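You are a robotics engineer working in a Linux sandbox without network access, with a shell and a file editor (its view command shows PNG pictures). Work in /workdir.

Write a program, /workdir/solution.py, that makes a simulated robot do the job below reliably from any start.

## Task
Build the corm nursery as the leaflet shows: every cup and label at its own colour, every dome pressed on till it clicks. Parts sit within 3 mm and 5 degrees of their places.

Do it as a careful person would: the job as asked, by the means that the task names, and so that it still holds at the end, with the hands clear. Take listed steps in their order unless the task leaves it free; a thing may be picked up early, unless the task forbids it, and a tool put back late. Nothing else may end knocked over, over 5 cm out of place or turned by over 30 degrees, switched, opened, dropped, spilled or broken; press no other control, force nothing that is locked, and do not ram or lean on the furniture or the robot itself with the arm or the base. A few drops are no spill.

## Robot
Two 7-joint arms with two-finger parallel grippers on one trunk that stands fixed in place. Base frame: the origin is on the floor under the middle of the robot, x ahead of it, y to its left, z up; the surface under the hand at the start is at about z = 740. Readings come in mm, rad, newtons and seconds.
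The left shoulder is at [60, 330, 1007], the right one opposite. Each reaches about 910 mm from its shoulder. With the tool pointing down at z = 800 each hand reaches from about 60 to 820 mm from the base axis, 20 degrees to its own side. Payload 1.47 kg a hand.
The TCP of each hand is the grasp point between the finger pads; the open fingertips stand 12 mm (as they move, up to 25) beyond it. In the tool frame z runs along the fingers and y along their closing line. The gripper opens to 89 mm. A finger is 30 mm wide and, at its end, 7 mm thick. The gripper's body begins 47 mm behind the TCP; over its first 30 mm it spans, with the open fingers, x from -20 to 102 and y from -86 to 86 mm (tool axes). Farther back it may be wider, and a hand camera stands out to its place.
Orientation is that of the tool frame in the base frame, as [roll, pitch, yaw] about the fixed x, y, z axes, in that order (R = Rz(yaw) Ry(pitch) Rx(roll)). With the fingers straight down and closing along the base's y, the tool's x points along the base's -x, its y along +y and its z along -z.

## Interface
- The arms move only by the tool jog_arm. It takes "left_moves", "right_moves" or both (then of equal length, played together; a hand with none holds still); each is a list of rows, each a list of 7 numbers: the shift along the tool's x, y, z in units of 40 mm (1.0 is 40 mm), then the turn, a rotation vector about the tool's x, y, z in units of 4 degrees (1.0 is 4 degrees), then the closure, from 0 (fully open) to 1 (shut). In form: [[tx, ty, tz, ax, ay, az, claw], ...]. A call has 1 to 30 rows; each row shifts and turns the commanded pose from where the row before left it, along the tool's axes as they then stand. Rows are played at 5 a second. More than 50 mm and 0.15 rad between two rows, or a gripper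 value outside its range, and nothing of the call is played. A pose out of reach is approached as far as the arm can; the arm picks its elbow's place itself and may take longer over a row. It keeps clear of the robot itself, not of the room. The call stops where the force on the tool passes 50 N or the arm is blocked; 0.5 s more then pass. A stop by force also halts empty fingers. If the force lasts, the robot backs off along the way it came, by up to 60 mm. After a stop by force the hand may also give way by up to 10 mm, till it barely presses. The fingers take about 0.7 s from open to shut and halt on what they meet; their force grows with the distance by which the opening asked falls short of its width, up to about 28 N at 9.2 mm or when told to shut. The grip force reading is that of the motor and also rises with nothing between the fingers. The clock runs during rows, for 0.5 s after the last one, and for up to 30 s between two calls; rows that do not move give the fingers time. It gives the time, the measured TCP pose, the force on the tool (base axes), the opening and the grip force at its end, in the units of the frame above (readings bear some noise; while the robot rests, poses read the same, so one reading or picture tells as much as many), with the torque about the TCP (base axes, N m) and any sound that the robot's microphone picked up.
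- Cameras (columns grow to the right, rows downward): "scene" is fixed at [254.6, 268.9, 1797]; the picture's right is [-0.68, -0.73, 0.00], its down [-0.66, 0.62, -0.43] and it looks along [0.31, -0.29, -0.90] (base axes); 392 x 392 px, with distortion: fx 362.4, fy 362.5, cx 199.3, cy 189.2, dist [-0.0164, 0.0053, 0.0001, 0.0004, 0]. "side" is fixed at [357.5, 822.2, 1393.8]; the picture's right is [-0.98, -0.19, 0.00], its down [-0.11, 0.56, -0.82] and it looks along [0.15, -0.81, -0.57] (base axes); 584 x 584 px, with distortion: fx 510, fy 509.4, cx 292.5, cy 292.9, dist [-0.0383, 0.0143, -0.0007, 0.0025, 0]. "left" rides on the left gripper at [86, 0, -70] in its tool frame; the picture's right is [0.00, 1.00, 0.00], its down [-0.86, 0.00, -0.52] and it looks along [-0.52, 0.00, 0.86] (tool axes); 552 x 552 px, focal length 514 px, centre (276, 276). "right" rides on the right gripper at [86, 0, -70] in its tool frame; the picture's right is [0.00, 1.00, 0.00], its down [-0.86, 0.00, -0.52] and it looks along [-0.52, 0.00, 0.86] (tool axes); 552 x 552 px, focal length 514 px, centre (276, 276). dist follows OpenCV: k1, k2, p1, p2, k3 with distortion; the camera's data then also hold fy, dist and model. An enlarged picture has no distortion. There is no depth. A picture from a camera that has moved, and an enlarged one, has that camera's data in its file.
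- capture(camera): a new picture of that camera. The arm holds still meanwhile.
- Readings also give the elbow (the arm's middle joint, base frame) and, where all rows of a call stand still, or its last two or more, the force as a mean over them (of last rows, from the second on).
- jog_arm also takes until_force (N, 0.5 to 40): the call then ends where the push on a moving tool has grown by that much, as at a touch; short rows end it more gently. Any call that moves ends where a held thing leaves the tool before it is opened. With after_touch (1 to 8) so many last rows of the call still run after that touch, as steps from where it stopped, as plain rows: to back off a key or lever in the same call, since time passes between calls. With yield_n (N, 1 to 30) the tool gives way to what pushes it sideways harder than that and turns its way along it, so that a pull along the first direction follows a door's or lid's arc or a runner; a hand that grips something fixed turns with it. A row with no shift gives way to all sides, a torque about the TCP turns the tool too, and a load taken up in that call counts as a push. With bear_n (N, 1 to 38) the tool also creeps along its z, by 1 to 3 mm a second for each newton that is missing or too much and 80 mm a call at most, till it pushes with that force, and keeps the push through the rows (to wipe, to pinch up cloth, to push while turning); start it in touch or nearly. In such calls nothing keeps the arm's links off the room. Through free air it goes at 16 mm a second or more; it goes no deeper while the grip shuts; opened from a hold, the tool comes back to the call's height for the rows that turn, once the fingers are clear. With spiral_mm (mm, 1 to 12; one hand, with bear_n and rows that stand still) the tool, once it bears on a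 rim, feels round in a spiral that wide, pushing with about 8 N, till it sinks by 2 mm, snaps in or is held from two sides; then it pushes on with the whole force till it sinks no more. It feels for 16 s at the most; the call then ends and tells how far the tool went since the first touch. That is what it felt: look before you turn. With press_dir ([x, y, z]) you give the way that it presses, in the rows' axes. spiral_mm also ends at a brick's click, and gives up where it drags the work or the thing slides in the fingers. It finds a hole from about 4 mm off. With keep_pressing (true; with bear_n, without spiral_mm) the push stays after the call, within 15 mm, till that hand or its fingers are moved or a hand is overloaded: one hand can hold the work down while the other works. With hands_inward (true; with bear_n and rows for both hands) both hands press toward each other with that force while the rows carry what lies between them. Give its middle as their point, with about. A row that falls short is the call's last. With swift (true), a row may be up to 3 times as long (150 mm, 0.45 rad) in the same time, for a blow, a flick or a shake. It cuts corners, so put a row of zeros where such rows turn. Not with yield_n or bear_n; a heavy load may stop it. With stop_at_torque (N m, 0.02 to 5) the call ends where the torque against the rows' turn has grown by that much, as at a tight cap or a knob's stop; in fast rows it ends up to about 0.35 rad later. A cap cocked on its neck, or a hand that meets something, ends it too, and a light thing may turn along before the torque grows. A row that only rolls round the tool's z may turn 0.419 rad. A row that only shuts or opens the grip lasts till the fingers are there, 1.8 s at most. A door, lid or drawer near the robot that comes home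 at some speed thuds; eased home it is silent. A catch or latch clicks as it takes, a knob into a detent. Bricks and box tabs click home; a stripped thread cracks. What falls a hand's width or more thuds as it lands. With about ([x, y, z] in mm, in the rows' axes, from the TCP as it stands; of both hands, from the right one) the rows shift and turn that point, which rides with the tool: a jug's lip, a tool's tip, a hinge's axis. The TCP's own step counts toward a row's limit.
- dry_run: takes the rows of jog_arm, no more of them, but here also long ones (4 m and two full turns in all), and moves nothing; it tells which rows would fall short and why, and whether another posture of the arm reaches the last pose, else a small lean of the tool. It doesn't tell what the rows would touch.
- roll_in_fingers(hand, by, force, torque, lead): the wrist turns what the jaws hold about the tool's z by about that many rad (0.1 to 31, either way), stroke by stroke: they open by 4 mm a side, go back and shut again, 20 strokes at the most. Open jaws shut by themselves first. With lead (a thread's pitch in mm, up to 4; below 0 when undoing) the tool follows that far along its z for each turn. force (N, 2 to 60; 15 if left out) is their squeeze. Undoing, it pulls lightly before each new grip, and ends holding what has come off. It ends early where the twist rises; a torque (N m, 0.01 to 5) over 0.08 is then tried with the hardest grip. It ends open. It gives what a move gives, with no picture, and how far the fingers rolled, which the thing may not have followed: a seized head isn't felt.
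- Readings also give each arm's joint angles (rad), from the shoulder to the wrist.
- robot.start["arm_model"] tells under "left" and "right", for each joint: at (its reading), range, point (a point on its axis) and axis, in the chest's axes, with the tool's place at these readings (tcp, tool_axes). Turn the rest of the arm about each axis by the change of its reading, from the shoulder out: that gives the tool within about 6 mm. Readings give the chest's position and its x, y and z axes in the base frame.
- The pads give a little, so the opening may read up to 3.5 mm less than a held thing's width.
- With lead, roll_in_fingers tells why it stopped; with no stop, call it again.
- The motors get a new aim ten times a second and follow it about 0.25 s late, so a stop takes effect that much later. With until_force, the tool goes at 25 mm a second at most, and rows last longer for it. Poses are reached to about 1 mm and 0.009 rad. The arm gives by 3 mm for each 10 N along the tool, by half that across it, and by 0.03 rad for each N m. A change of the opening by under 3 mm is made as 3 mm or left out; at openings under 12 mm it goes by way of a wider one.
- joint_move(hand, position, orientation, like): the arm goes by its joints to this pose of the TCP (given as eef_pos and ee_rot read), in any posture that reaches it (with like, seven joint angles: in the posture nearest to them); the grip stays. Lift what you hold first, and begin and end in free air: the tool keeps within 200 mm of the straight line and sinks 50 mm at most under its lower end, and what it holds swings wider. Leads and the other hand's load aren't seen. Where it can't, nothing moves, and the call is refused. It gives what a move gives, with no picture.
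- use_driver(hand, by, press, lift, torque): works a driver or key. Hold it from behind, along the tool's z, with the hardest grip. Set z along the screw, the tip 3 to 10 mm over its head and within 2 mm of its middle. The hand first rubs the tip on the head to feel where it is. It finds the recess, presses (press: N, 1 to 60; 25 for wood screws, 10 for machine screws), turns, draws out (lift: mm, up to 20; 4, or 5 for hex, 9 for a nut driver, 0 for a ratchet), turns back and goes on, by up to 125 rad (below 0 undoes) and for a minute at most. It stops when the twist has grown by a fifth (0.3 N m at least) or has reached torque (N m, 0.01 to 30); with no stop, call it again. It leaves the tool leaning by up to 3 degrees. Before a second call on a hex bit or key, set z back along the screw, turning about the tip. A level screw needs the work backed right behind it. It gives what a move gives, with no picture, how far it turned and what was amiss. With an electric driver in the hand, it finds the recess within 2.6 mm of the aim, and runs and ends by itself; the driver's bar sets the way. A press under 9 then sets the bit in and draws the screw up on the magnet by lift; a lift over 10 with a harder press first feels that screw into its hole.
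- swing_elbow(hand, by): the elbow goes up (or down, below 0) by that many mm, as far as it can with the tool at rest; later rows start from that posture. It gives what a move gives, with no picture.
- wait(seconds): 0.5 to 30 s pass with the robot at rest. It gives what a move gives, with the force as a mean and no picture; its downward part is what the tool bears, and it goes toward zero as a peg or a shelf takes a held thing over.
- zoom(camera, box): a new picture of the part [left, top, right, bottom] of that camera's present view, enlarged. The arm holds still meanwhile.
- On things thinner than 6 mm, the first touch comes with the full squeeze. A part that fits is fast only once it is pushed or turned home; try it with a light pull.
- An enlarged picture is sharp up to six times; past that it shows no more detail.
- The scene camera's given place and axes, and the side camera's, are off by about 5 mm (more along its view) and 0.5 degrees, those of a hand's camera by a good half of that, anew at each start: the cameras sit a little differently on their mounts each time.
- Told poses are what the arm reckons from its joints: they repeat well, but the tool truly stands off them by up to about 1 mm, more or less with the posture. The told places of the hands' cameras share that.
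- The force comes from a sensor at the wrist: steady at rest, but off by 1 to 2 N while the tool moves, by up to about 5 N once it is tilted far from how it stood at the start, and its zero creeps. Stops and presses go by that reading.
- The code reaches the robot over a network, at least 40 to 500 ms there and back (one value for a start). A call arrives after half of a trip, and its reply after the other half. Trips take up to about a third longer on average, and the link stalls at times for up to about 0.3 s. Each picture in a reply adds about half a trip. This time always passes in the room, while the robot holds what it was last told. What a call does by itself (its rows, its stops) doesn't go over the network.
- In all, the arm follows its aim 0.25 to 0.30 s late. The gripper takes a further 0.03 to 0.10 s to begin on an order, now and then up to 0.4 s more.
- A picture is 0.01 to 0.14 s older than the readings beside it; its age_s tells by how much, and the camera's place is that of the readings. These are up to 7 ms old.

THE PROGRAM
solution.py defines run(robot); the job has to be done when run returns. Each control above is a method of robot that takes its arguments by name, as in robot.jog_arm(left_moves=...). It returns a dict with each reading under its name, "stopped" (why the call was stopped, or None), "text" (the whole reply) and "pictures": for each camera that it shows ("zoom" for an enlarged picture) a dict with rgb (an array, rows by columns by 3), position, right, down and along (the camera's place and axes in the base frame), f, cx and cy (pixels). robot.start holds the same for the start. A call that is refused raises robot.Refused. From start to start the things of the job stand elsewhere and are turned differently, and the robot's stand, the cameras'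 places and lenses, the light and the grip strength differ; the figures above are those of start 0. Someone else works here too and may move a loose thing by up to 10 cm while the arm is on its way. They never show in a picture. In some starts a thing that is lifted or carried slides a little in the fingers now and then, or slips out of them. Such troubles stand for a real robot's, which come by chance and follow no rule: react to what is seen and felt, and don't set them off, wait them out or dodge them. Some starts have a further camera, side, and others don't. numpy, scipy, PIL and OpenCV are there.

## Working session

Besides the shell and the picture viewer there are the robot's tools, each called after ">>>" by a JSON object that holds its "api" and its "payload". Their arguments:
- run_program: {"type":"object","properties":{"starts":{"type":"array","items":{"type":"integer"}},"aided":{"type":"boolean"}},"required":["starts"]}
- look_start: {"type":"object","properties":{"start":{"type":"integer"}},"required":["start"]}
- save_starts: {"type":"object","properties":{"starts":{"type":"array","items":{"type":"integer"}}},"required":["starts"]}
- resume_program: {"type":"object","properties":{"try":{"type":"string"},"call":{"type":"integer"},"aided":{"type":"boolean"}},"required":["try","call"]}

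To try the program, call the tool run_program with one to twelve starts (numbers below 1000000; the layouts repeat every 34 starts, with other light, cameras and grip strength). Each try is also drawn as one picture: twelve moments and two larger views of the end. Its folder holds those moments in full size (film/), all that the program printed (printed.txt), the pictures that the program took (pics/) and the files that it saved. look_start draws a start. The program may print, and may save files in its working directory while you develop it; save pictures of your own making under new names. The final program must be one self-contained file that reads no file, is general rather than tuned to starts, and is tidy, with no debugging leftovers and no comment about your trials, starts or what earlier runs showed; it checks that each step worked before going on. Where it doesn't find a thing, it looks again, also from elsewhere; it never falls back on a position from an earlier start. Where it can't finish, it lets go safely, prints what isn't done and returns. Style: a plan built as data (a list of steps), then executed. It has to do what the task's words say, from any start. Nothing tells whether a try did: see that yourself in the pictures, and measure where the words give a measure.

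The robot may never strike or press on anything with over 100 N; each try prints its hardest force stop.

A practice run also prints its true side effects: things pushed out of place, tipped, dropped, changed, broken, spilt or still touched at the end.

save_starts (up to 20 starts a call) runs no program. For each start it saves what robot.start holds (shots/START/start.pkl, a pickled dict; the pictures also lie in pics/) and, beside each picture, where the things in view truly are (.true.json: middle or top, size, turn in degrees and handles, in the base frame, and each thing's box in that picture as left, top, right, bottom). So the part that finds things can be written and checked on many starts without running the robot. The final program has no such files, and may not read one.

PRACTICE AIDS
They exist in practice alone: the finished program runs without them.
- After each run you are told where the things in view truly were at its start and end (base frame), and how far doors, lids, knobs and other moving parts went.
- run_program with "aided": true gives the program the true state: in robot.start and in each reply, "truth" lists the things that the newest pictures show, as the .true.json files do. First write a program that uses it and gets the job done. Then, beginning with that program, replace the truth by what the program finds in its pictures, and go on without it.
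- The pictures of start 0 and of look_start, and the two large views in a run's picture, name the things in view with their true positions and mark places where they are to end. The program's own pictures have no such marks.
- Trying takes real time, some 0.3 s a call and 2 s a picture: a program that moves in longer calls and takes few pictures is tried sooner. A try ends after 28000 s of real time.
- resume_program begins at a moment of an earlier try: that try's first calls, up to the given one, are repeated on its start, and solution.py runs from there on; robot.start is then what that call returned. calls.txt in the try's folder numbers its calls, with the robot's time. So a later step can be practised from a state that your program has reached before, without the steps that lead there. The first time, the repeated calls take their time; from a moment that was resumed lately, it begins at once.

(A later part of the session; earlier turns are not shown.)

```bash
cd /workdir && cat src/g_job.py
```

```text
# ---------------------------------------------------------------- the plan

DECK_FOOT = BASE_FLOOR + LEG_SHOULDER
CUP_FOOT = DECK_FOOT + DECK_PLATE - CUP_FLANGE


@dataclass(frozen=True)
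class Seating:
    """How a kind of part goes into its seat."""
    entry: float   # how far over the seat it first meets the nursery
    slack: float   # how much too high the hand may end, as the part may have slid in the fingers
    pushes: tuple  # in N, tried one after the other


SEATING = {"leg": Seating(14, 4.5, (10, 12, 15)), "deck": Seating(9, 2.5, (8, 12, 15)), "cup": Seating(27, 6, (5, 8)),
           "dome": Seating(8, 4.5, (10, 21, 30)), "label": Seating(22, 9, (6, 10))}


@dataclass(frozen=True)
class Step:
    """One entry of the plan; a part's seat is given in the frame of the nursery's base."""
    name: str
    action: str
    kind: str = None
    seat: tuple = None
    colour: str = None
    steadied: bool = False  # whether the free hand holds the deck down meanwhile


def build_plan():
    rings = [(f"{colour} cup {n}", colour, x, y) for colour, row in RINGS.items() for n, (x, y) in enumerate(row, 1)]
    return [
        Step("measure the cameras and find the parts", "prepare"),
        *[Step(f"leg {n} on its peg", "fit", "leg", (x, y, BASE_FLOOR)) for n, (x, y) in enumerate(PEGS, 1)],
        Step("deck on the legs", "fit", "deck", (0, 0, DECK_FOOT)),
        *[Step(f"{cup} in its ring", "fit", "cup", (x, y, CUP_FOOT), colour) for cup, colour, x, y in rings],
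        *[Step(f"dome on {cup}", "fit", "dome", (x, y, CUP_FOOT + CUP_STEP), steadied=True) for cup, _, x, y in rings],
        *[Step(f"{colour} label in its socket", "fit", "label", (x, y, DECK_FOOT + DECK_PLATE), colour, steadied=True)
          for colour, (x, y) in SOCKETS.items()],
        Step("look over the finished nursery", "sign_off"),
    ]


# ---------------------------------------------------------------- the table, and getting about over it

SURVEY_SPOTS = ((470, 330, 21), (720, 330, 30), (710, 50, 30), (470, 50, 21))
SURVEY_HEIGHT, FREE_AIR = 1250.0, 1020.0
CLOSE_UPS = ((-75, 12), (0, 36), (75, 12), (0, 0))


class Table:
    """Knows what stands where, and moves the arms between the things."""

    def __init__(self, robot, plan):
        self.plan, self.done = plan, []
        self.arms = [Arm(robot, side) for side in ("left", "right")]
        self.arms[0].mate, self.arms[1].mate = self.arms[::-1]
        self.views, self.backdrops, self.tints = [], None, {}
        self.base, self.stand, self.loose = None, None, []
        self.doubted, self.last_mishap = None, Pose(np.zeros(3))
        self.clutter = Relief(np.full(MAP_SHAPE, TABLE))

    def seat(self, step):
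        return self.base.carry(Thing(vec(*step.seat), kind=step.kind, colour=step.colour))

    def fitted(self, but=None):
        return [self.seat(step) for step in self.done if step.kind and step is not but]

    def things(self, but=None):
        return [thing for thing in (self.base, self.stand, *self.loose, *self.fitted()) if thing not in (None, but)]

    def neighbours(self, part):
        return [thing for thing in self.things(but=part) if apart(thing, part) < 130 or thing.kind == "deck"]

    def wanted(self):
        return Counter((step.kind, step.colour) for step in self.plan if step.kind and step not in self.done)

    def park(self, arm):
        if not arm.post and np.linalg.norm(arm.tool.place - arm.rest.place) > 20:
            self.travel(arm, arm.rest)

    def use(self, arm, helped=False):
        """Frees the arm and takes the other out of the way; if helped, the other may go on steadying the deck."""
        for helper in self.arms:
            if helper.post and (helper is arm or not helped):
                self.park(helper.mate)
                helper.post, helper.claw = None, 1.0
                helper.move(helper.aim.moved(UP * 80))
        for other in self.arms:
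            if other is not arm:
                self.park(other)

    def swing(self, arm, goal):
        """Lifts the hand into free air and brings it over the goal by the joints, which unwinds the arm."""
        level = max(FREE_AIR, arm.aim.place[2] + self.rise_needed(arm, [arm.aim], 40) + 70)
        over = arm.within_reach(goal.moved(UP * max(FREE_AIR - goal.place[2], 0)))
        for stop in (arm.aim.moved(UP * max(level - arm.aim.place[2], 0)), arm.rest):
            try:
                arm.move(stop)
            except Trouble:
                if self.rise_needed(arm, [arm.tool], 40) > -55:
                    raise
            if arm.take_posture(over) or arm.take_posture(arm.rest):
                return
        arm.stuck = False

    def rise_needed(self, arm, poses, margin):
        """How far the poses must rise for the hand and its load to pass over everything."""
        points = np.vstack([hand_points(arm.opening, FULL_OPENING * (1 - arm.claw)), *([arm.held.skin] if arm.held else [])])
        points = np.vstack([pose.point(points) for pose in poses])
        return max(Relief.of_things(self.things()).overlap(points, margin), self.clutter.overlap(points, 0) - margin,
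                   arm.mate.post.overlap(points, HAND_GAP) if arm.mate.post else -np.inf)

    def travel(self, arm, goal):
        """Goes up, across and down to the goal; the hand is held upright where it can't cross tilted."""
        if arm.wound_up or not arm.held and max(arm.aim.place[2], goal.place[2]) > FREE_AIR + 50:
            self.swing(arm, goal)
        start = arm.aim
        stops = [pose.moved(UP * (min(start.place[2], goal.place[2]) - pose.place[2])) for pose in (start, goal)]
        if not all(arm.reaches(pose.moved(UP * 60), 0.0) for pose in arm.path(*stops)):
            stops[1:1] = [arm.within_reach(Pose(pose.place, tool_axes(pose.yaw, 0))) for pose in stops if pose.lean < 150]
        route = [pose for pair in zip(stops, stops[1:]) for pose in arm.path(*pair, step=12.0)]
        level = stops[0].place[2] + max(self.rise_needed(arm, [stops[0], *route], 22) + 18, 0)
        arm.move(*[pose.moved(UP * max(level - pose.place[2], 0)) for pose in (start, *stops[1:-1], goal)], goal)

    def hover(self, arm, pose, least):
        """Travels to where the hand stands clear above the pose, and takes a picture there."""
        self.travel(arm, arm.within_reach(pose.moved(UP * max(least, self.rise_needed(arm, [pose], 22) + 14))))
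        view = arm.look()
        sort_colours(view, self.tints[arm])
        return view

    def back_off(self, arm):
        lift = max(self.rise_needed(arm, [arm.tool], 10) + 14, 35)
        arm.move(arm.aim.moved(UP * (arm.tool.place[2] + lift - arm.aim.place[2])))

    def close_ups(self, point, distance, arm=None):
        """Pictures of the point from several sides."""
        arm = arm or self.arms[int(point[1] < 0)]
        self.use(arm)
        arm.claw, views = 0.0, []
        for side, tilt in CLOSE_UPS:
            poses = (aimed_at(point, distance, arm.bearing(point) + side * 0.97 ** abs(n), tilt + 3 * n)
                     for n in sorted(range(-10, 20), key=abs))
            views += [self.hover(arm, pose, 0) for pose in [pose for pose in poses if arm.strain(pose) < 3][:1]]
        if len(views) < 2:
            raise Trouble("the camera can't be brought over the place")
        return views

    def scan(self):
        """Takes pictures of the whole table from above."""
        self.views = []
        for arm in self.arms:
            self.use(arm)
            arm.claw, views = 0.0, []
            for x, y, tilt in SURVEY_SPOTS:
                self.travel(arm, aimed_at(vec(x, arm.sign * y, SURVEY_HEIGHT), 0, 0, tilt))
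                views.append(arm.look())
            self.tints[arm] = wood_tint(views)
            for view in views:
                sort_colours(view, self.tints[arm])
            self.views += views

    def measure_mounts(self):
        wood, _, purple, grey = mosaic(self.views, TABLE + DECK_PLATE)
        deck, count = find_deck(wood, purple, grey), len(SURVEY_SPOTS)
        for arm, views in ((self.arms[1], self.views[count:]), (self.arms[0], self.views[:count])):
            arm.mount_error = measure_mount(self.close_ups(deck.place, 290, arm), deck)
            for view in views:
                view.set_mount(arm.mount_error)

    def find_nursery(self):
        """Finds the base, by the deck once that is on."""
        if self.wanted()["deck", None]:
            wood, green, _, _ = mosaic(self.views, TABLE + BASE_FLOOR)
            base = confirm(self.views, find_green_plate("base", wood, green), 5, 3)
            turned = self.base and abs(wrap(base.yaw - self.base.yaw)) > 90
            return replace(base, axes=turn(UP, 180 * bool(turned)) @ base.axes)
        wood, _, purple, grey = mosaic(self.views, TABLE + DECK_FOOT + DECK_PLATE)
        on_deck = [self.base.relate(part) for part in self.fitted() if part.kind in ("cup", "label")]
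        decks = [confirm(self.views, replace(guess.moved(UP * DECK_FOOT), kind="deck"), 8, 3,
                         others=[guess.carry(part) for part in on_deck])
                 for guess in (self.base, find_deck(wood, purple, grey))]
        return replace(max(decks, key=lambda deck: deck.match).moved(-UP * DECK_FOOT), kind="base")

    def take_stock(self):
        """Finds the nursery and all that stands upright on the table in the pictures of the last scan."""
        views, wanted, base = self.views, self.wanted(), self.find_nursery()
        wood, green, purple, grey = mosaic(views, TABLE + BASE_FLOOR)
        stand = confirm(views, find_green_plate("stand", wood, green), 2, 4)
        if min(base.match, stand.match) < 0.25:
            raise Trouble("the nursery's base or the labels' stand wasn't found")
        self.base, self.stand, self.loose = base, stand, []
        if wanted["deck", None]:
            self.loose += [deck for deck in [confirm(views, find_deck(wood, purple, grey), 6, 3)] if deck.match > 0.7]
        self.loose += find_round_parts(views, wanted, self.things())
        self.loose += find_labels(views, self.stand, [colour for colour in SOCKETS if wanted["label", colour]])
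        if self.doubted:
            self.loose = [part for part in self.loose if part.sort != self.doubted.sort or apart(part, self.doubted) > 6]
        self.backdrops = self.backdrops or [find_backdrop(view, self.things()) for view in views]
        self.clutter = Relief.of_clutter(find_clutter(views, self.things()))

    def hints(self, views, backdrops, kind, colour):
        """Where the patch of a part that isn't accounted for may be, likeliest first."""
        things = self.things()
        if kind == "deck":
            layers = [(height, *mosaic(views, TABLE + height)) for height in (4, 16, 28, 40)]
            decks = [find_deck(wood, purple, grey).moved(UP * height) for height, wood, _, purple, grey in layers]
            return sorted(decks, key=lambda deck: -deck.match)[:1]
        evidence = [patch_evidence(view, things, kind, colour) * (1 - mask)[..., None] for view, mask in zip(views, backdrops)]
        relief = Relief.of_things(things)
        floor, ceiling = np.minimum(relief.widened(0), TABLE + DECK_FOOT + DECK_PLATE), relief.widened(30) + 60
        hints = [Thing(place, kind=kind, colour=colour, match=mark)
                 for mark, place in find_patches(views, evidence, kind, floor, ceiling)]
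        return sorted(hints, key=lambda hint: -hint.match * (1 + (apart(hint, self.last_mishap) < 160)))

    def search(self, kind, colour):
        """Looks closely, from several sides, wherever a missing part may lie."""
        for hint in self.hints(self.views, self.backdrops, kind, colour)[:4]:
            views = self.close_ups(hint.place, 320 if kind == "deck" else 230)
            nearer = [near for near in self.hints(views, [1 - view.free for view in views], kind, colour)
                      if apart(near, hint) < 40]
            part = find_pose(views, (nearer or [hint])[0], self.neighbours(hint))
            if part.match > 0.48 and not any(old.kind == kind and np.linalg.norm(old.place - part.place) < 12
                                             for old in self.things()):
                self.loose.append(part)
                self.clutter = Relief.of_clutter(find_clutter(self.views, self.things()))
                return
        raise Trouble(f"a {kind} wasn't found")

    def holds(self, views, step):
        """Whether the pictures show the step's part in its seat."""
        seat = self.seat(step)
        others = [thing for thing in (self.base, *self.fitted(but=step)) if apart(thing, seat) < 160]
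        fit = settle(views, sweep(views, seat, (2, 2, 0, 0, 0, 0), others), (2, 2, 2, 3, 3, 0), others)
        alike = step.kind != "dome" or max(likeness(view, fit) for view in views) > 0.3
        return alike and fit.match > 0.4 and np.linalg.norm(fit.place - seat.place) < 3.0 and fit.lean < 4.0

    def measure_nursery(self, views, others=()):
        """Finds the nursery again, close to where it was."""
        fitted = self.fitted()
        deck = next((part for part in fitted if part.kind == "deck"), None)
        guess = deck or replace(self.base, kind="frame" if len(fitted) == len(PEGS) else "base")
        hiding = [replace(part, kind="dull dome") if part.kind == "dome" else part
                  for part in fitted if part is not deck and guess.kind != "frame"]
        fit = locate(views, guess, 6, 2 if deck or len(views) > 1 else 0, [*others, *hiding])
        if fit.match < 0.42:
            raise Trouble("the nursery isn't where it was")
        base = fit.carry(guess.relate(self.base))
        self.base = replace(base, place=vec(*base.place[:2], TABLE), axes=turn(UP, base.yaw))

    def inspect(self):
        """Takes the steps whose parts have left their seats off the list of those done."""
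        has_deck = not self.wanted()["deck", None]
        steps = [step for step in self.done if step.kind and (step.kind == "leg") != has_deck]
        if not steps:
            return []
        views = self.close_ups(self.base.place + UP * DECK_FOOT, 330)
        self.measure_nursery(views)
        for step in reversed(steps):
            covered = step.kind == "cup" and any(top.kind == "dome" and top.seat[:2] == step.seat[:2] for top in self.done)
            if not (covered or self.holds(views, step)
                    or self.holds(self.close_ups(self.seat(step).place + UP * 30, 220), step)):
                self.done.remove(step)
        return [step for step in steps if step not in self.done]

    def find_all(self):
        """Accounts for every part, in the pictures of the last scan or in closer ones."""
        self.take_stock()
        self.inspect()
        for kind, colour in (self.wanted() - Counter(part.sort for part in self.loose)).elements():
            self.search(kind, colour)


# ---------------------------------------------------------------- handling the parts

TRIES, DETOURS, DETOUR_COST, DRAG_LENGTH = 8, 2, 45.0, 48.0
STEADYING_PUSH = 4.0  # N
< truncated lines 281-393 >
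... cup = Thing(seat.place - UP * CUP_STEP, kind="cup")
            deck = next(part for part in self.fitted() if part.kind == "deck")
            return seat.moved(settle([view], cup, (1, 1, 0, 0, 0, 0), [load, deck]).place - cup.place)
        return seat

    def insert(self, arm, seat):
        """Brings the held part down into the seat; tells whether it got as deep as it should."""
        spin = arm.load.yaw - seat.yaw
        spin = spin if arm.hold.sides is ALL_ROUND else 180 * round(spin / 180)
        goal = replace(seat, axes=turn(UP, spin) @ seat.axes).carry(arm.held.inverse())
        seating, height = SEATING[seat.kind], arm.aim.place[2] - goal.place[2]
        arm.move(goal.moved(UP * height))
        if arm.lower(height - seating.entry - 6, 5.0, 5.0):
            return False
        arm.move(goal.moved(UP * (seating.entry + 6) + (goal.place - arm.tool.place) * (0.6, 0.6, 0)))
        arm.sounds = ""
        if not arm.lower(seating.entry + 13, 2.0, 4.0):
            return False
        for push in seating.pushes:
            if not arm.grips(arm.hold.width):
                return False
            arm.press(push, 10)
            short = arm.tool.place[2] - goal.place[2]
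            if (arm.heard_snap or short > seating.slack) if seat.kind == "dome" else short < 2.0:
                break
        return short < seating.slack or seat.kind == "dome" and arm.heard_snap

    def let_go(self, arm):
        """Opens the fingers and lifts the hand off the part, which is given back as it then stands."""
        part, arm.held = arm.load, None
        arm.set_opening(arm.hold.width + arm.hold.release)
        return part

    def put(self, arm, pose, measure_seat):
        """Carries the held part to the pose and brings it home in the seat that measure_seat finds there."""
        kind = arm.held.kind
        aside = pose.moved(turn(UP, pose.yaw) @ vec(-22 * (kind != "deck"), 0, 0))
        for attempt in range(3):
            view = self.hover(arm, aside, SEATING[kind].entry + 12)
            self.measure_load(view, arm, jolted=attempt > 0)
            if self.insert(arm, measure_seat(view)):
                return self.let_go(arm)
            self.back_off(arm)
        raise Trouble(f"the {kind} doesn't go home")

    def resting_attitudes(self, arm):
        """Attitudes of the tool, each with its cost, that stand its load up or leave it as it lay."""
        options = [(arm.origin.axes @ arm.held.axes.T, 20)]
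        if arm.held.kind in TIPPING_LEAN:
            most = TIPPING_LEAN[arm.held.kind]
            leans = (0, most / 2, most) if abs(arm.held_tilt) > 30 else (0,)
            options = options * bool(arm.origin.lean > 45) + [
                (tool_axes(0, arm.held_tilt - np.sign(arm.held_tilt) * lean), 6 * lean / most) for lean in leans]
        return options

    def free_places(self, arm, near):
        """Poses of the tool that leave its load on a bare part of the table, best first."""
        relief, found = Relief.of_things(self.things()), []
        points = hand_points(arm.hold.width, arm.hold.width + arm.hold.release)
        spots = [vec(x, y, TABLE) for x in range(320, 801, 20) for y in range(-480, 481, 20)]
        spots = sorted([vec(*near.place[:2], TABLE), *spots], key=lambda spot: np.linalg.norm(spot - near.place))
        for (axes, extra), spin in product(self.resting_attitudes(arm), range(0, 360, 20)):
            pose = Pose(np.zeros(3), turn(UP, spin + arm.tool.yaw - heading(axes[:, 0])) @ axes)
            load, margin = pose.carry(arm.held), 8 if arm.held.kind == "deck" else 26
            foot = vec(*load.place[:2], max(min(load.lowest, pose.point(points)[:, 2].min() - 1.2), load.lowest - 4.0))
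            pose, cloud = pose.moved(-foot), load.skin - foot + UP
            bare = (spot for spot in spots if max(ground.overlap(cloud + spot, margin) for ground in (relief, self.clutter)) < 0)
            for spot in islice((spot for spot in bare if arm.reaches(pose.moved(spot))), 12):
                cost = pose_cost(arm, pose.moved(spot), points, relief, self.clutter) + np.linalg.norm(spot - near.place) / 80
                if load.lean > 45:
                    regrip = Pose(vec(*(spot + pose.place)[:2], TABLE + 34), tool_axes(heading(load.axes[:, 2]), -35))
                    cost += min(pose_cost(arm, regrip, points, relief, self.clutter), 60)
                found.append((cost + extra + abs(wrap(spin)) / 120, pose.moved(spot)))
        return [pose for cost, pose in sorted(found, key=lambda pair: pair[0]) if cost < np.inf]

    def return_label(self, arm):
        """Puts the held label into a free slot of the stand, if the hand gets to one."""
        _, grip, slot = self.best_slot(arm, arm.held, arm.hold, arm.held_tilt)
        if grip is None:
            return None

        def measure_slot(view):
            labels = [part for part in self.loose if part.kind == "label"]
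            self.stand = locate([view], self.stand, 5, 3, [arm.load, *labels])
            return self.stand.carry(slot)
        self.put(arm, self.stand.carry(slot).carry(grip), measure_slot)
        return self.stand.carry(slot)

    def stand_on_table(self, arm, near):
        """Leaves the held part on a bare place, upright if the arm can turn it so."""
        places = self.free_places(arm, near)
        while places:
            meant = places[0].carry(arm.held)
            self.measure_load(self.hover(arm, places[0], 25), arm)
            pose = meant.moved(UP * (arm.load.place[2] - meant.place[2])).carry(arm.held.inverse())
            if arm.reaches(pose):
                arm.move(pose)
            if arm.lower(arm.load.lowest - TABLE + 8, 3.0, 3.0) and arm.load.lowest < TABLE + 8:
                part = self.let_go(arm)
                upright = replace(part, place=vec(*part.place[:2], TABLE), axes=turn(UP, part.yaw), stray=False)
                return upright if part.lean < 45 else part
            self.back_off(arm)
            places = [other for other in places if apart(other, places[0]) > 70]
        raise Trouble(f"there is no room to set the {arm.held.kind} down")

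    def set_down(self, arm, near):
        """Stands the held part on the table, or a label in the stand."""
        part = arm.held.kind == "label" and self.return_label(arm) or self.stand_on_table(arm, near)
        self.loose.append(part)
        self.back_off(arm)
        if part.stray:
            raise Trouble(f"the {part.kind} had to be laid down another way round")

    def drag(self, part):
        """Rolls a lying part into the open under the tips of the shut fingers."""
        relief, skin, options = Relief.of_things(self.things(but=part)), part.skin, []
        top = skin[skin[:, 2] > skin[:, 2].max() - 1.5].mean(0)
        for yaw in heading(part.axes[:, 2]) + np.arange(0, 360, 30):
            way = turn(UP, yaw)[:, 0]
            crowding = sum(max(ground.overlap(skin + length * way, margin), 0) for ground in (relief, self.clutter)
                           for length in (15, 25, 35) for margin in (0, 6, 12))
            for arm, side, tilt in product(self.arms, (yaw, yaw + 180), (0, 15, 30)):
                axes = tool_axes(side, tilt)
                pose = Pose(top - 12 * way - tip_depth(0) * axes[:, 2] + UP * 15 * np.sin(np.radians(tilt)), axes)
                cost = sum(pose_cost(arm, end, hand_points(0), relief, self.clutter)
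                           for end in (pose.moved(UP * 2), pose.moved(UP * 2 + DRAG_LENGTH * way)))
                options.append((cost + crowding + tilt + 60 * abs(way @ part.axes[:, 2]), arm, pose, way))
        cost, arm, pose, way = min(options, key=lambda option: option[0])
        if cost < np.inf:
            self.use(arm)
            arm.claw = 1.0
            self.travel(arm, pose.moved(UP * 20))
            if arm.lower(28, 2.0, 2.5):
                arm.press(4, 20, DRAG_LENGTH * way)
            self.back_off(arm)

    def best_post(self, helper, kind):
        """Where the helper can hold the deck and leaves the other hand most room at the open seats of this kind."""
        deck = next(part for part in self.fitted() if part.kind == "deck")
        relief, hold, seats, options = Relief.of_things(self.things()), FITTING_HOLDS[kind], [], []
        fingers, fist = hand_points(hold.width, hold.width + hold.release), hand_points(0)
        for step in (step for step in self.plan if step.kind == kind and step not in self.done):
            poses = [self.seat(step).carry(hold.pose(side, tilt)) for side in hold.sides for tilt in (0, 14, 26)]
            grips = [(pose_cost(helper.mate, pose, fingers, relief, self.clutter) + (180 - pose.lean) / 12,
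                      pose.point(fingers)) for pose in poses]
            seats.append(sorted(grips, key=lambda grip: grip[0])[:60:1 + len(grips) // 50])
        for pose in steadying_poses(deck):
            own_side = -helper.sign * pose.axes[1, 2]
            cost = pose_cost(helper, pose.moved(UP * 3), fist, relief, self.clutter) - 2 * own_side
            if own_side > 0.15 and cost < 12:
                post = Relief.of_shut_hand(pose)
                costs = [min(own + crowding(points, post) for own, points in grips) for grips in seats]
                options.append((cost + costs[0] / 4 + min(max(costs), 30), pose))
        cost, pose = min(options, key=lambda option: option[0], default=(np.inf, None))
        return pose if cost < np.inf else None

    def steady(self, helper, pose):
        """Holds the deck down with the helper's fingertips; a hand that held it so far stays till then."""
        self.use(helper, helped=True)
        helper.claw = 1.0
        self.travel(helper, pose.moved(UP * 30))
        if helper.lower(25, 2.5, 3.0):
            raise Trouble("the hand met something on its way to the deck")
        helper.press(STEADYING_PUSH, 10, keep_pressing=True)
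        if abs(helper.tool.place[2] - pose.place[2]) > 4.0:
            raise Trouble("the hand didn't come to rest on the deck")
        helper.post = Relief.of_shut_hand(helper.tool)

    def empty_hands(self):
        """Sets down whatever is still held and lifts the hands clear."""
        for arm in (arm for arm in self.arms if not arm.post):
            if arm.held and arm.grips(arm.hold.width):
                self.set_down(arm, arm.origin)
            elif arm.claw > 0:
                arm.held = None
                arm.set_opening(max(arm.opening, 0) + 8)
                self.swing(arm, arm.rest)
            arm.claw = 0.0

    # ---- the actions of the plan

    def prepare(self, step):
        for arm in self.arms:
            self.swing(arm, arm.rest)
        self.scan()
        self.measure_mounts()
        self.find_all()

    def open_way(self, step):
        """A way of a part straight to its seat; if there is none, the part is first stood up or moved."""
        for _ in range(DETOURS + 1):
            way, part = self.choose_way(step), self.candidates(step)[0]
            if not (way and way.put) and any(arm.post for arm in self.arms):
                self.use(None)
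                way = self.choose_way(step)
            if way is None:
                if part.lean > 45:
                    self.drag(part)
                break
            if way.put:
                return way
            self.pick(way)
            self.set_down(way.arm, way.part if way.part.stray else self.seat(step))
        raise Trouble(f"no hand gets both to a {step.kind} and to its seat")

    def fit(self, step):
        way = self.open_way(step)
        if step.steadied and not way.arm.mate.post and (post := self.best_post(way.arm.mate, step.kind)):
            self.steady(way.arm.mate, post)
            way = self.open_way(step)
        arm = way.arm
        if step.kind == "deck":
            self.measure_nursery(self.close_ups(self.base.place + UP * DECK_FOOT, 300, arm))
        self.pick(way)
        part = self.put(arm, self.seat(step).carry(way.put), lambda view: self.measure_seat(view, step, arm.load))
        if step.kind == "deck" and abs(wrap(part.yaw - self.base.yaw)) > 90:
            self.base = replace(self.base, axes=turn(UP, 180) @ self.base.axes)
        if step.kind == "dome" and not arm.heard_snap:
            self.back_off(arm)
            raise Trouble("the dome didn't click")
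        self.done.append(step)
        self.back_off(arm)
        arm.claw = 0.0
        view = self.hover(arm, replace(arm.tool, place=vec(*arm.tool.place[:2], self.seat(step).carry(way.put).place[2])), 45)
        if not self.holds([view], step):
            raise Trouble(f"the {step.kind} doesn't show in its seat")

    def sign_off(self, step):
        undone = self.inspect()
        if undone:
            raise Trouble("not in place: " + ", ".join(step.name for step in undone))
        self.use(None)

    def execute(self, refusal):
        """Works through the plan; after any trouble it takes stock anew and goes on from the first open step."""
        troubles, lost = Counter(), False
        while step := next((step for step in self.plan if step not in self.done), None):
            try:
                if lost:
                    self.empty_hands()
                    if step.action != "prepare":
                        self.scan()
                        self.find_all()
                    lost = False
                    continue
                getattr(self, step.action)(step)
                if step not in self.done:
                    self.done.append(step)
            except (Trouble, refusal) as trouble:
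                print(f"{step.name}: {trouble}")
                arm = max(self.arms, key=lambda arm: (not arm.post, apart(arm.tool, arm.rest)))
                arm.snags.append(arm.tool)
                self.last_mishap = arm.tool
                troubles[step], lost = troubles[step] + 1, True
                if troubles[step] >= TRIES:
                    self.done = [other for other in self.done if other is not step]
                    return

    def release(self, arm):
        """Lowers a part that couldn't be set down in a better place till it rests on something, and lets go."""
        if arm.held:
            arm.lower(arm.load.lowest - TABLE + 8, 3.0, 3.0)
            self.let_go(arm)
            self.back_off(arm)

    def stand_down(self, refusal):
        """Leaves the hands empty and clear, as far as that can be done."""
        for action, *arguments in ((self.empty_hands,), *[(self.release, arm) for arm in self.arms], (self.use, None)):
            try:
                action(*arguments)
            except (Trouble, refusal) as trouble:
                print(f"while clearing the hands: {trouble}")


def run(robot):
    plan = build_plan()
    builder = Builder(robot, plan)
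    builder.execute(robot.Refused)
    builder.stand_down(robot.Refused)
    open_steps = [step.name for step in plan if step not in builder.done]
    print("Not done: " + "; ".join(open_steps) if open_steps else "The nursery is built.")
```

```bash
cd /workdir && sed -n 276,398p src/g_job.py
```

```text
# ---------------------------------------------------------------- handling the parts

TRIES, DETOURS, DETOUR_COST, DRAG_LENGTH = 8, 2, 45.0, 48.0
STEADYING_PUSH = 4.0  # N


@dataclass
class Way:
    """Which arm takes which part, and the tool's pose in the frame of the part and of its seat."""
    cost: float
    arm: Arm
    part: Thing
    hold: Hold
    pick: Pose
    put: Pose = None


class Builder(Table):
    """Does the steps of the plan."""

    def ways(self, part, hold, tilts):
        relief = Relief.of_things(self.things(but=part))
        for arm, tilt in product(self.arms, tilts):
            if arm.mate.post and arm.sign * (arm.mate.tool.place[1] - part.place[1]) > 0:
                continue
            cost, pick = best_grip(arm, part, hold, tilt, hold.gap, relief, self.clutter)
            if pick:
                cost += 3 * arm.shortfalls + 15 * bool(arm.post) - arm.sign * part.place[1] / 1000
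                yield tilt, Way(cost, arm, part, hold, pick)

    def candidates(self, step):
        """The loose parts that suit the step; one that has strayed comes before the others."""
        parts = [part for part in self.loose if part.sort == (step.kind, step.colour)]
        return [part for part in parts if part.stray][:1] or parts

    def best_slot(self, arm, label, hold, tilt):
        """The cost, the grip and the place in the stand's frame of the best free slot for the label."""
        relief, labels = Relief.of_things(self.things(but=label)), [part for part in self.loose if part.kind == "label"]
        slots = [Thing(vec(*slot), kind="label", colour=label.colour) for slot in STAND_SLOTS]
        return min(((*best_grip(arm, self.stand.carry(slot), hold, tilt, hold.release, relief, self.clutter), slot)
                    for slot in slots if all(apart(self.stand.carry(slot), other) > 10 for other in labels)),
                   key=lambda option: option[0], default=(np.inf, None, None))

    def righting_cost(self, way, tilt):
        """How hard it will be to stand up a part that is held at this tilt."""
        if way.part.kind == "label":
            return min(self.best_slot(way.arm, way.part, way.hold, tilt)[0], 30)
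        most = TIPPING_LEAN[way.part.kind]
        tool = Pose(np.zeros(3), tool_axes(0, tilt - np.clip(tilt, -most, most)))
        foot = tool.carry(way.part.carry(way.pick).relate(way.part)).lowest
        grounded = tool.point(hand_points(way.hold.width))[:, 2].min() < foot + 1.0
        return 30.0 if grounded or tool.lean < 112 else (tilt / 60) ** 2

    def choose_way(self, step):
        """The best way of a part to its seat or, failing that, to a better place on the table."""
        parts, seat, hold = self.candidates(step), self.seat(step), FITTING_HOLDS[step.kind]
        relief = Relief.of_things(self.things(but=parts[0] if len(parts) == 1 else None))
        puts = {(arm, tilt): best_grip(arm, seat, hold, tilt, hold.release, relief, self.clutter)
                for arm in self.arms for tilt in FITTING_TILTS}
        ways = [replace(way, cost=way.cost + puts[way.arm, tilt][0] + tilt / 12, put=puts[way.arm, tilt][1])
                for part in parts if part.lean < 45 for tilt, way in self.ways(part, hold, FITTING_TILTS)]
        if min((way.cost for way in ways), default=np.inf) > DETOUR_COST:
            ways += [replace(way, cost=way.cost + DETOUR_COST + extra + self.righting_cost(way, tilt))
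                     for part in parts for other, tilts, extra in shifting_holds(part)
                     for tilt, way in self.ways(part, other, tilts)]
        return min((way for way in ways if way.cost < np.inf), key=lambda way: way.cost, default=None)

    def look_closely(self, view, part):
        fit = locate([view], part, 8, 4 * (part.kind in ("deck", "label") or part.lean > 45), self.neighbours(part))
        if fit.match < (0.7 if part.kind == "deck" else 0.4) or not (part.stray or likeness(view, fit) > 0.3):
            raise Trouble(f"the {part.kind} isn't where it was")
        return fit

    def pick(self, way):
        arm, hold, kind = way.arm, way.hold, way.part.kind
        self.use(arm, helped=True)
        arm.claw, self.doubted = 0.0, way.part
        part = self.look_closely(self.hover(arm, way.part.carry(way.pick), 45), way.part)
        pose = part.carry(way.pick)
        arm.claw = 1 - (hold.width + hold.gap) / FULL_OPENING
        height = arm.aim.place[2] - pose.place[2]
        arm.move(pose.moved(UP * height))
        grazing = Relief.of_things(self.things(but=way.part)).overlap(pose.point(hand_points(hold.width)), 0) > -2.0
        touched = arm.lower(height - 8 * grazing, 5.0, 5.0) or grazing and arm.lower(14, 1.5, 3.0)
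        if touched and arm.tool.place[2] - pose.place[2] > 3.0:
            raise Trouble(f"the hand met something on its way to the {kind}")
        arm.set_opening(0)
        if not arm.grips(hold.width):
            raise Trouble(f"the fingers didn't close on the {kind}")
        self.loose.remove(way.part)
        held = arm.tool.relate(part)
        arm.held = held.moved((0, -held.point((hold.centre, 0, hold.low))[1], 0))
        arm.hold, arm.origin, self.doubted = hold, part, None

    def measure_load(self, view, arm, jolted=False):
        """Finds how the part sits in the fingers; it may have slid. A label seen edge on shows only its height well."""
        if not arm.grips(arm.hold.width):
            raise Trouble(f"the {arm.held.kind} slipped out of the fingers")
        load, frame, pivot = arm.load, arm.tool.axes, arm.tool.point((0, 0, tip_depth(arm.hold.width) - 7))
        if load.kind == "label" and arm.hold.width < 6 and not jolted:
            load = rough = sweep([view], load.moved(-3 * UP), (0, 0, 5, 0, 0, 0), step=0.7)
        else:
            rough = sweep([view], load, (9, 0, 9, 0, 12, 0), frame=frame, pivot=pivot)
        play = (2, 0.5, 2, 0.7, 1.5, 1.0 * (load.kind == "deck"))
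        kept, slid = (settle([view], guess, play, frame=frame, pivot=pivot) for guess in (load, rough))
        arm.held = arm.tool.relate(slid if slid.match > kept.match + 0.12 else kept)

    def measure_seat(self, view, step, load):
        """The step's seat as it shows in a picture taken over it."""
        if step.kind != "deck":
            self.measure_nursery([view], [load])
        seat = self.seat(step)
        if step.kind == "leg":
            peg = locate([view], replace(seat, kind="peg"), 3, 0, [load])
            return seat.moved((peg.place - seat.place) * (peg.match > 0.4))
        if step.kind == "dome":
            cup = Thing(seat.place - UP * CUP_STEP, kind="cup")
            deck = next(part for part in self.fitted() if part.kind == "deck")
            return seat.moved(settle([view], cup, (1, 1, 0, 0, 0, 0), [load, deck]).place - cup.place)
        return seat

    def insert(self, arm, seat):
```

```bash
cd /workdir && cat src/c_shapes.py src/f_room.py
```

```text
# ---------------------------------------------------------------- the parts' shapes
# A shape is a list of solids and marks. Its origin is the middle of the part's foot.


def circle(centre, radius, gap):
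    count = max(12, int(2 * np.pi * radius / gap))
    a = np.arange(count) * 2 * np.pi / count
    return (centre + radius * np.c_[np.cos(a), np.sin(a), 0 * a]), np.c_[-np.sin(a), np.cos(a), 0 * a]


def line(start, end, gap):
    count = max(3, int(np.linalg.norm(end - start) / gap))
    share = (np.arange(count)[:, None] + 1.0) / (count + 1)
    return start + share * (end - start), np.tile(unit(end - start), (count, 1))


def box_points(low, high, gap):
    steps = [np.linspace(a, b, int(np.ceil((b - a) / gap)) + 1) for a, b in zip(low, high)]
    points = np.stack(np.meshgrid(*steps), -1).reshape(-1, 3)
    return points[((points == low) | (points == high)).any(1)]


class Lathe:
    """A solid of revolution from (radius, height) corners; rims names those that show as circles."""

    def __init__(self, corners, rims, at=(0, 0, 0), opaque=True):
        self.corners, self.rims, self.at, self.opaque = np.array(corners, float), rims, vec(*at), opaque

    def skin(self):
        return np.vstack([circle(self.at + UP * height, radius, 6.0)[0] for radius, height in self.corners])

    def edges(self, eye, gap):
        found = [circle(self.at + UP * self.corners[i, 1], self.corners[i, 0], gap) for i in self.rims]
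        eye = eye - self.at
        slopes = np.diff(self.corners, axis=0)
        for i in set(range(1, len(slopes))) - set(self.rims):
            points, tangents = circle(UP * self.corners[i, 1], self.corners[i, 0], gap)
            outward, height = (np.cross(tangents, UP) * (eye - points)).sum(1), eye[2] - self.corners[i, 1]
            below, above = (dz * outward - dr * height > 0 for dr, dz in slopes[i - 1:i + 1])
            found.append((self.at + points[below != above], tangents[below != above]))
        for (r0, z0), (r1, z1) in zip(self.corners, self.corners[1:]):
            if z1 - z0 < 2.0:
                continue
            cosine = (r0 + (r1 - r0) / (z1 - z0) * (eye[2] - z0)) / max(np.hypot(*eye[:2]), 1e-6)
            for sign in (-1, 1) if abs(cosine) < 0.9 else ():
                a = np.arctan2(eye[1], eye[0]) + sign * np.arccos(cosine)
                out = vec(np.cos(a), np.sin(a), 0)
                found.append(line(self.at + r0 * out + z0 * UP, self.at + r1 * out + z1 * UP, gap))
        return found

    def hides(self, points, eye):
        hidden = np.zeros(len(points), bool)
        if not self.opaque:
            return hidden
        start, way = points - self.at, unit(eye - points)
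        radii, heights = self.corners.T
        middle = UP * heights.mean() - start
        nearest = (middle * way).sum(1)
        size = np.hypot(radii.max(), np.abs(heights - heights.mean()).max())
        near = np.flatnonzero(np.linalg.norm(middle - nearest[:, None] * way, axis=1) < size)
        steps = np.maximum(nearest[near, None] - size, 0.6) + np.linspace(0, 2 * size, 50)
        probe = start[near, None] + steps[..., None] * way[near, None]
        radius = np.interp(probe[..., 2], heights + 1e-6 * np.arange(len(heights)), radii, left=0, right=0)
        hidden[near] = (np.hypot(probe[..., 0], probe[..., 1]) < radius - 0.15).any(1)
        return hidden


class Block:
    """A box between two corners."""

    def __init__(self, low, high, shows=True):
        self.low, self.high, self.shows = np.minimum(vec(*low), high), np.maximum(vec(*low), high), shows

    def skin(self):
        return box_points(self.low, self.high, 14.0)

    def edges(self, eye, gap):
        found = []
        for axis in range(3) if self.shows else ():
            for first, second in ((0, 0), (0, 1), (1, 0), (1, 1)):
                start = np.where(np.roll([0, first, second], axis), self.high, self.low)
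                end = start.copy()
                end[axis] = self.high[axis]
                found.append(line(start, end, gap))
        return found

    def hides(self, points, eye):
        way = eye - points + 1e-9
        a, b = (self.low + 0.05 - points) / way, (self.high - 0.05 - points) / way
        enter, leave = np.minimum(a, b).max(1), np.maximum(a, b).min(1)
        return (enter < leave) & (leave > 0) & (enter < 1)


class Marks:
    """Circles (x, y, z, radius) and rectangles (x, y, z, half length, half width, corner) on level faces."""

    def __init__(self, circles=(), rectangles=()):
        self.circles, self.rectangles = circles, rectangles

    def skin(self):
        return np.zeros((0, 3))

    def edges(self, eye, gap):
        found = [circle(vec(x, y, z), radius, gap) for x, y, z, radius in self.circles]
        for x, y, z, a, b, corner in self.rectangles:
            for s in (-1, 1):
                found.append(line(vec(x - a + corner, y + s * b, z), vec(x + a - corner, y + s * b, z), gap))
                found.append(line(vec(x + s * a, y - b + corner, z), vec(x + s * a, y + b - corner, z), gap))
        return found

    def hides(self, points, eye):
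        return np.zeros(len(points), bool)


PEGS = [(x, y) for x in (-121.0, 121.0) for y in (-54.0, 54.0)]
RINGS = {"white": [(x, -36.0) for x in (-50.0, 20.0, 90.0)], "purple": [(x, 36.0) for x in (-50.0, 20.0, 90.0)]}
SOCKETS = {"white": (-103.0, -27.5), "purple": (-103.0, 27.5)}
STAND_SLOTS = [(0.0, y, 8.0) for y in (-30.0, 30.0)]
HANDLE = -15.0
BASE_FLOOR, LEG_SHOULDER, DECK_PLATE, CUP_FLANGE, CUP_STEP = 6.0, 31.0, 4.0, 28.0, 41.0

SHAPES = {
    "base": [Marks(rectangles=[(0, 0, 15.5, 142.2, 75.2, 13), (0, 0, 15.5, 139, 72, 11), (0, 0, 1, 141.6, 74.6, 13)]),
             Block((-141.5, -74.5, 0), (141.5, 74.5, 5.9), shows=False),
             *[Lathe([(4, 6), (4, 18.3), (2.3, 20)], (0, 1, 2), (x, y, 0)) for x, y in PEGS]],
    "leg": [Lathe([(8, 0), (8, 31), (3.8, 31), (3.8, 37.5), (1.9, 40)], (0, 1, 2, 3, 4))],
    "deck": [Marks([(x, y, 4, r) for row in RINGS.values() for x, y in row for r in (22.2, 28.5)]
                   + [(x, y, 4, 4.4) for x, y in PEGS],
                   [(0, 0, 4, 132, 66, 0)] + [(x, y, 24, a, b, 0) for x, y in SOCKETS.values()
                                              for a, b in ((9.5, 5), (7.8, 3.3))]),
             Block((-132, -66, 0), (132, 66, 4), shows=False),
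             Block((HANDLE - 10, -5, 4), (HANDLE + 10, 5, 28), shows=False),
             *[Block((x - 9.5, y - 5, 4), (x + 9.5, y + 5, 24), shows=False) for x, y in SOCKETS.values()]],
    "cup": [Lathe([(17, 0), (20.3, 27), (25, 27), (25, 41), (22, 41), (22, 47.5), (20.7, 49), (19.5, 49)],
                  (0, 2, 3, 5, 7))],
    "dome": [Lathe([(7.9, 43), (7.9, 53.5), (7, 55)], (0, 2)),
             Lathe([(25, 0), (25, 27), (24.2, 32.7), (21.8, 37.6), (18.2, 40.9), (14, 42)], (0,), opaque=False)],
    "label": [Block((-4.5, -1.2, 0), (4.5, 1.2, 2.5), shows=False), Block((-6, -1.5, 2.5), (6, 1.5, 50)),
              Block((-21.8, -1.5, 50.2), (21.8, 1.5, 78))],
    "stand": [Marks(rectangles=[(0, 0, 7.5, 18, 50, 3)]),
              *[Block((-9.5, y - 5, 8), (9.5, y + 5, 28), shows=False) for _, y, _ in STAND_SLOTS]],
}
SHAPES["peg"] = [Lathe([(4, 0), (4, 12.3), (2.3, 14)], (0, 1, 2))]
SHAPES["dull dome"] = [Lathe(solid.corners, solid.rims) for solid in SHAPES["dome"]]
SHAPES["frame"] = SHAPES["base"][:2] + [Lathe(SHAPES["leg"][0].corners, (0, 1, 2, 3, 4), (x, y, BASE_FLOOR))
                                        for x, y in PEGS]

# Room that each part takes: (x, y, half length, half width, rounding, height).
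ROOM = {
    "base": [(0, 0, 142, 75, 0, 6), *[(0, y, 140, 0, 2, 16) for y in (-73, 73)],
             *[(x, 0, 0, 73, 2, 16) for x in (-140, 140)], *[(x, y, 0, 0, 4, 20) for x, y in PEGS]],
    "leg": [(0, 0, 0, 0, 8, 40)],
    "deck": [(0, 0, 132, 66, 0, 4), (HANDLE, 0, 10, 5, 0, 28), *[(x, y, 9.5, 5, 0, 24) for x, y in SOCKETS.values()]],
    "cup": [(0, 0, 0, 0, 25, 49), (0, 0, 0, 0, 18, 72)],
    "dome": [(0, 0, 0, 0, 25, 42), (0, 0, 0, 0, 8, 56)],
    "label": [(0, 0, 22, 2, 0, 78)],
    "stand": [(0, 0, 18, 50, 0, 8), *[(0, y, 9.5, 5, 0, 30) for y in (-30, 30)]],
}


@dataclass(eq=False)
class Thing(Pose):
    kind: str = None
    colour: str = None
    match: float = 0.0
    stray: bool = False

    @property
    def shape(self):
        return SHAPES[self.kind]

    @property
    def sort(self):
        return self.kind, self.colour

    @property
    def skin(self):
        """Points all over the thing."""
        return self.point(np.vstack([solid.skin() for solid in self.shape]))

    @property
    def lowest(self):
        return self.skin[:, 2].min()


@dataclass(eq=False)
class Fingers(Thing):
    opening: float = FULL_OPENING

    @property
    def shape(self):
        inner, tip = self.opening / 2 - 1.0, tip_depth(self.opening)
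        return [Block((-17, s * inner, tip - 55), (17, s * (inner + 20), tip + 3), shows=False) for s in (-1, 1)]



# ---------------------------------------------------------------- room for the hand


@dataclass(frozen=True)
class Hold:
    """How a part is held."""
    width: float         # between the pads
    low: float           # of the fingertips' lowest corner, over the part's foot
    sides: tuple         # of the part on which the camera may be
    release: float       # by which the fingers open to let it go
    centre: float = 0.0  # of the grip, along the part's x
    gap: float = 18.0    # by which the fingers are open as they come down
    aside: float = 0.0   # by which the pads are off the part's middle

    def pose(self, side, tilt):
        """The tool's pose in the part's frame."""
        axes, slant = tool_axes(side, tilt), np.sin(np.radians(tilt))
        tips = vec(self.centre, 0, self.low) + turn(UP, side) @ vec(9 * slant + self.aside, 0, 15 * abs(slant))
        return Pose(tips - tip_depth(self.width) * axes[:, 2], axes)


ALL_ROUND = tuple(range(0, 360, 10))
FITTING_HOLDS = {
    "leg": Hold(16, 13, ALL_ROUND, 14),
    "deck": Hold(20, 8, (90, 270), 16, HANDLE),
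    "cup": Hold(50, 29.5, ALL_ROUND, 8),
    "dome": Hold(16, 44, ALL_ROUND, 18),
    "label": Hold(3, 58, (0, 180), 14),
}
RIGHTING_HOLDS = {
    "leg": [Hold(16, low, ALL_ROUND, 14) for low in (3, 11)],
    "cup": [Hold(50, low, ALL_ROUND, 14) for low in (20, 28)],
    "dome": [Hold(50, low, ALL_ROUND, 14) for low in (-4, 3, 12)],
    "label": [Hold(44, low, (90, 270), 10) for low in (42, 50, 58)],
}
GRIP_STRETCH = {"leg": (6, 25), "cup": (31, 37), "dome": (6, 21), "label": (56, 72)}
FITTING_TILTS, RIGHTING_TILTS = (0, 8, 14, 20, 26, 32, 40), tuple(range(-60, 181, 10))
DECK_EDGES = ((123, 0, 0), (-123, 0, 180), (-95, 58, 90), (-95, -58, -90))  # x, y and the way off the deck
HAND_GAP = 22  # kept between the two hands
TIPPING_LEAN = {"leg": 10, "deck": 10, "cup": 20, "dome": 25}


def shifting_holds(part):
    """Holds, each with its tilts and its extra cost, for a part that is only to be moved or stood up."""
    if part.lean > 45 and part.kind in RIGHTING_HOLDS:
        return [(replace(hold, gap=gap), RIGHTING_TILTS, cost)
                for hold in RIGHTING_HOLDS[part.kind] for gap, cost in ((18, 0), (8, 3))]
    return [(replace(FITTING_HOLDS[part.kind], gap=gap, aside=aside), (-20, -10, *FITTING_TILTS), cost)
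            for gap, aside, cost in ((18, 0, 0), (8, 0, 3), (8, -9, 5), (8, 9, 5))]


def hand_points(*openings, fineness=1):
    """Points on the hand's skin in the tool's frame, with the fingers at each of the openings."""
    boxes = [((-25, -50, -60), (25, 50, -47), 17), ((-40, -50, -150), (40, 50, -75), 25),
             ((75, -15, -98), (108, 15, -65), 15), ((-57, -20, -118), (-40, 20, -80), 20),
             ((-55, -55, -260), (55, 55, -150), 37)]
    for opening in openings:
        y, tip = opening / 2, tip_depth(opening)
        finger = [((-15, y, tip - 40), (15, y + 7, tip), 8), ((-10, y + 7, tip - 38), (10, y + 14, tip - 9), 10),
                  ((-10, y + 7, tip - 52), (10, y + 19, tip - 38), 14), ((-8, y + 19, tip - 66), (8, y + 30, tip - 53), 16),
                  ((-8, y + 30, tip - 85), (8, y + 42, tip - 66), 19)]
        boxes += finger + [((a[0], -b[1], a[2]), (b[0], -a[1], b[2]), gap) for a, b, gap in finger]
    return np.vstack([box_points(low, high, gap / fineness) for low, high, gap in boxes])


class Relief:
    """A map of heights, to tell how far points lie under them."""

    def __init__(self, heights):
        self.maps = {0: heights.astype(np.float32)}

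    @classmethod
    def of_things(cls, things):
        heights = np.full(MAP_SHAPE, TABLE)
        for thing in things:
            for cloud in corners(thing):
                cells = np.round(16 * (cloud[:, 1::-1] - MAP_CORNER[::-1]) / MAP_CELL).astype(np.int32)
                inside = cv2.fillConvexPoly(np.zeros(MAP_SHAPE, np.uint8), cv2.convexHull(cells), 1, shift=4) > 0
                heights[inside] = np.maximum(heights[inside], cloud[:, 2].max())
        return cls(heights)

    @classmethod
    def of_clutter(cls, cells):
        """Unknown things are taken to be the taller the wider they are."""
        inward = MAP_CELL * cv2.distanceTransform(cells, cv2.DIST_L2, 3)
        return cls(TABLE + np.minimum(np.minimum(8 * inward, 60 + 2 * inward), 260))

    @classmethod
    def of_shut_hand(cls, tool):
        heights, points = np.zeros(MAP_SHAPE), tool.point(hand_points(0, fineness=3))
        np.maximum.at(heights, map_cells(points), points[:, 2])
        return cls(heights)

    def widened(self, margin):
        if margin not in self.maps:
            self.maps[margin] = cv2.dilate(self.maps[0], (np.hypot(*stencil(margin)) <= margin + 0.5).astype(np.uint8))
        return self.maps[margin]

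    def overlap(self, points, margin):
        """How far the points must rise to clear all that lies within the margin of them."""
        return float((self.widened(margin)[map_cells(points)] - points[:, 2]).max())


def crowding(points, post):
    """The cost of having a hand's points so near the room that the other hand takes."""
    if post.overlap(points, HAND_GAP) > -8.0:
        return np.inf
    return np.clip(post.overlap(points, 2 * HAND_GAP) + 40, 0, 80) / 12


def pose_cost(arm, pose, points, relief, clutter):
    """How awkward it is to bring the hand straight down to this pose; infinite where it can't be done."""
    points = pose.point(points)
    if pose.lean < 100 or relief.overlap(points, 0) > -1.0:
        return np.inf
    strain = max(arm.strain(pose), arm.strain(pose.moved(UP * 90), 6.0))
    if strain == np.inf:
        return np.inf
    tight = sum(cost * (relief.overlap(points, margin) > -1.0) for margin, cost in ((2, 20), (4, 6), (8, 2), (14, 0.7)))
    crowded = sum(cost * np.clip(clutter.overlap(points, margin) / 20, 0, 3) for margin, cost in ((0, 10), (12, 3), (26, 1)))
    crowded += crowding(points, arm.mate.post) if arm.mate.post else 0.0
    snagged = sum(20 * (apart(pose, snag) < 30 and np.trace(pose.axes.T @ snag.axes) > 2.5) for snag in arm.snags)
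    return tight + crowded + snagged + strain + (wrap(pose.yaw) / 120) ** 2


def steadying_poses(deck):
    """Poses that bring the shut fingertips onto a free part of the deck's edge, with the hand leaning away from it."""
    for (x, y, outward), aside, lean, side in product(DECK_EDGES, range(-60, 61, 20), (30, 40, 50, 60), (-90, 90)):
        frame = turn(UP, deck.yaw + outward + aside) @ turn((0, 1, 0), lean)
        yield Pose(deck.point((x, y, DECK_PLATE)) + frame @ vec(-7, 0, tip_depth(0)), frame @ tool_axes(side, 0))


def bite(pose, thing, hold):
    """How far within the pads' rim the fingers take a lying part's axis."""
    x, _, z = pose.local(thing.point(np.outer(np.linspace(*GRIP_STRETCH[thing.kind], 9), UP))).T
    return np.minimum(15 - np.abs(x), tip_depth(hold.width) - z).max() + 4.0 * (thing.kind == "label")


def best_grip(arm, thing, hold, tilt, gap, relief, clutter):
    """The cost and the tool's pose, in the thing's frame, of the best way to have the hand on it at this tilt."""
    points, best = hand_points(hold.width, hold.width + gap), (np.inf, None)
    for side in hold.sides:
        pose, cost = thing.carry(hold.pose(side, tilt)), 0.0
        if abs(pose.axes[2, 1]) > 0.6:
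            continue
        if thing.lean > 45 and thing.kind in GRIP_STRETCH:
            pose = pose.moved(UP * max(relief.overlap(pose.point(points), 0) + 1.2, 0.0))
            depth = bite(pose, thing, hold)
            cost = max(8 - depth, 0) if depth > 3 else np.inf
        cost += pose_cost(arm, pose, points, relief, clutter) + 10 * abs(pose.axes[2, 1])
        if cost < best[0]:
            best = cost, thing.relate(pose)
    return best
```

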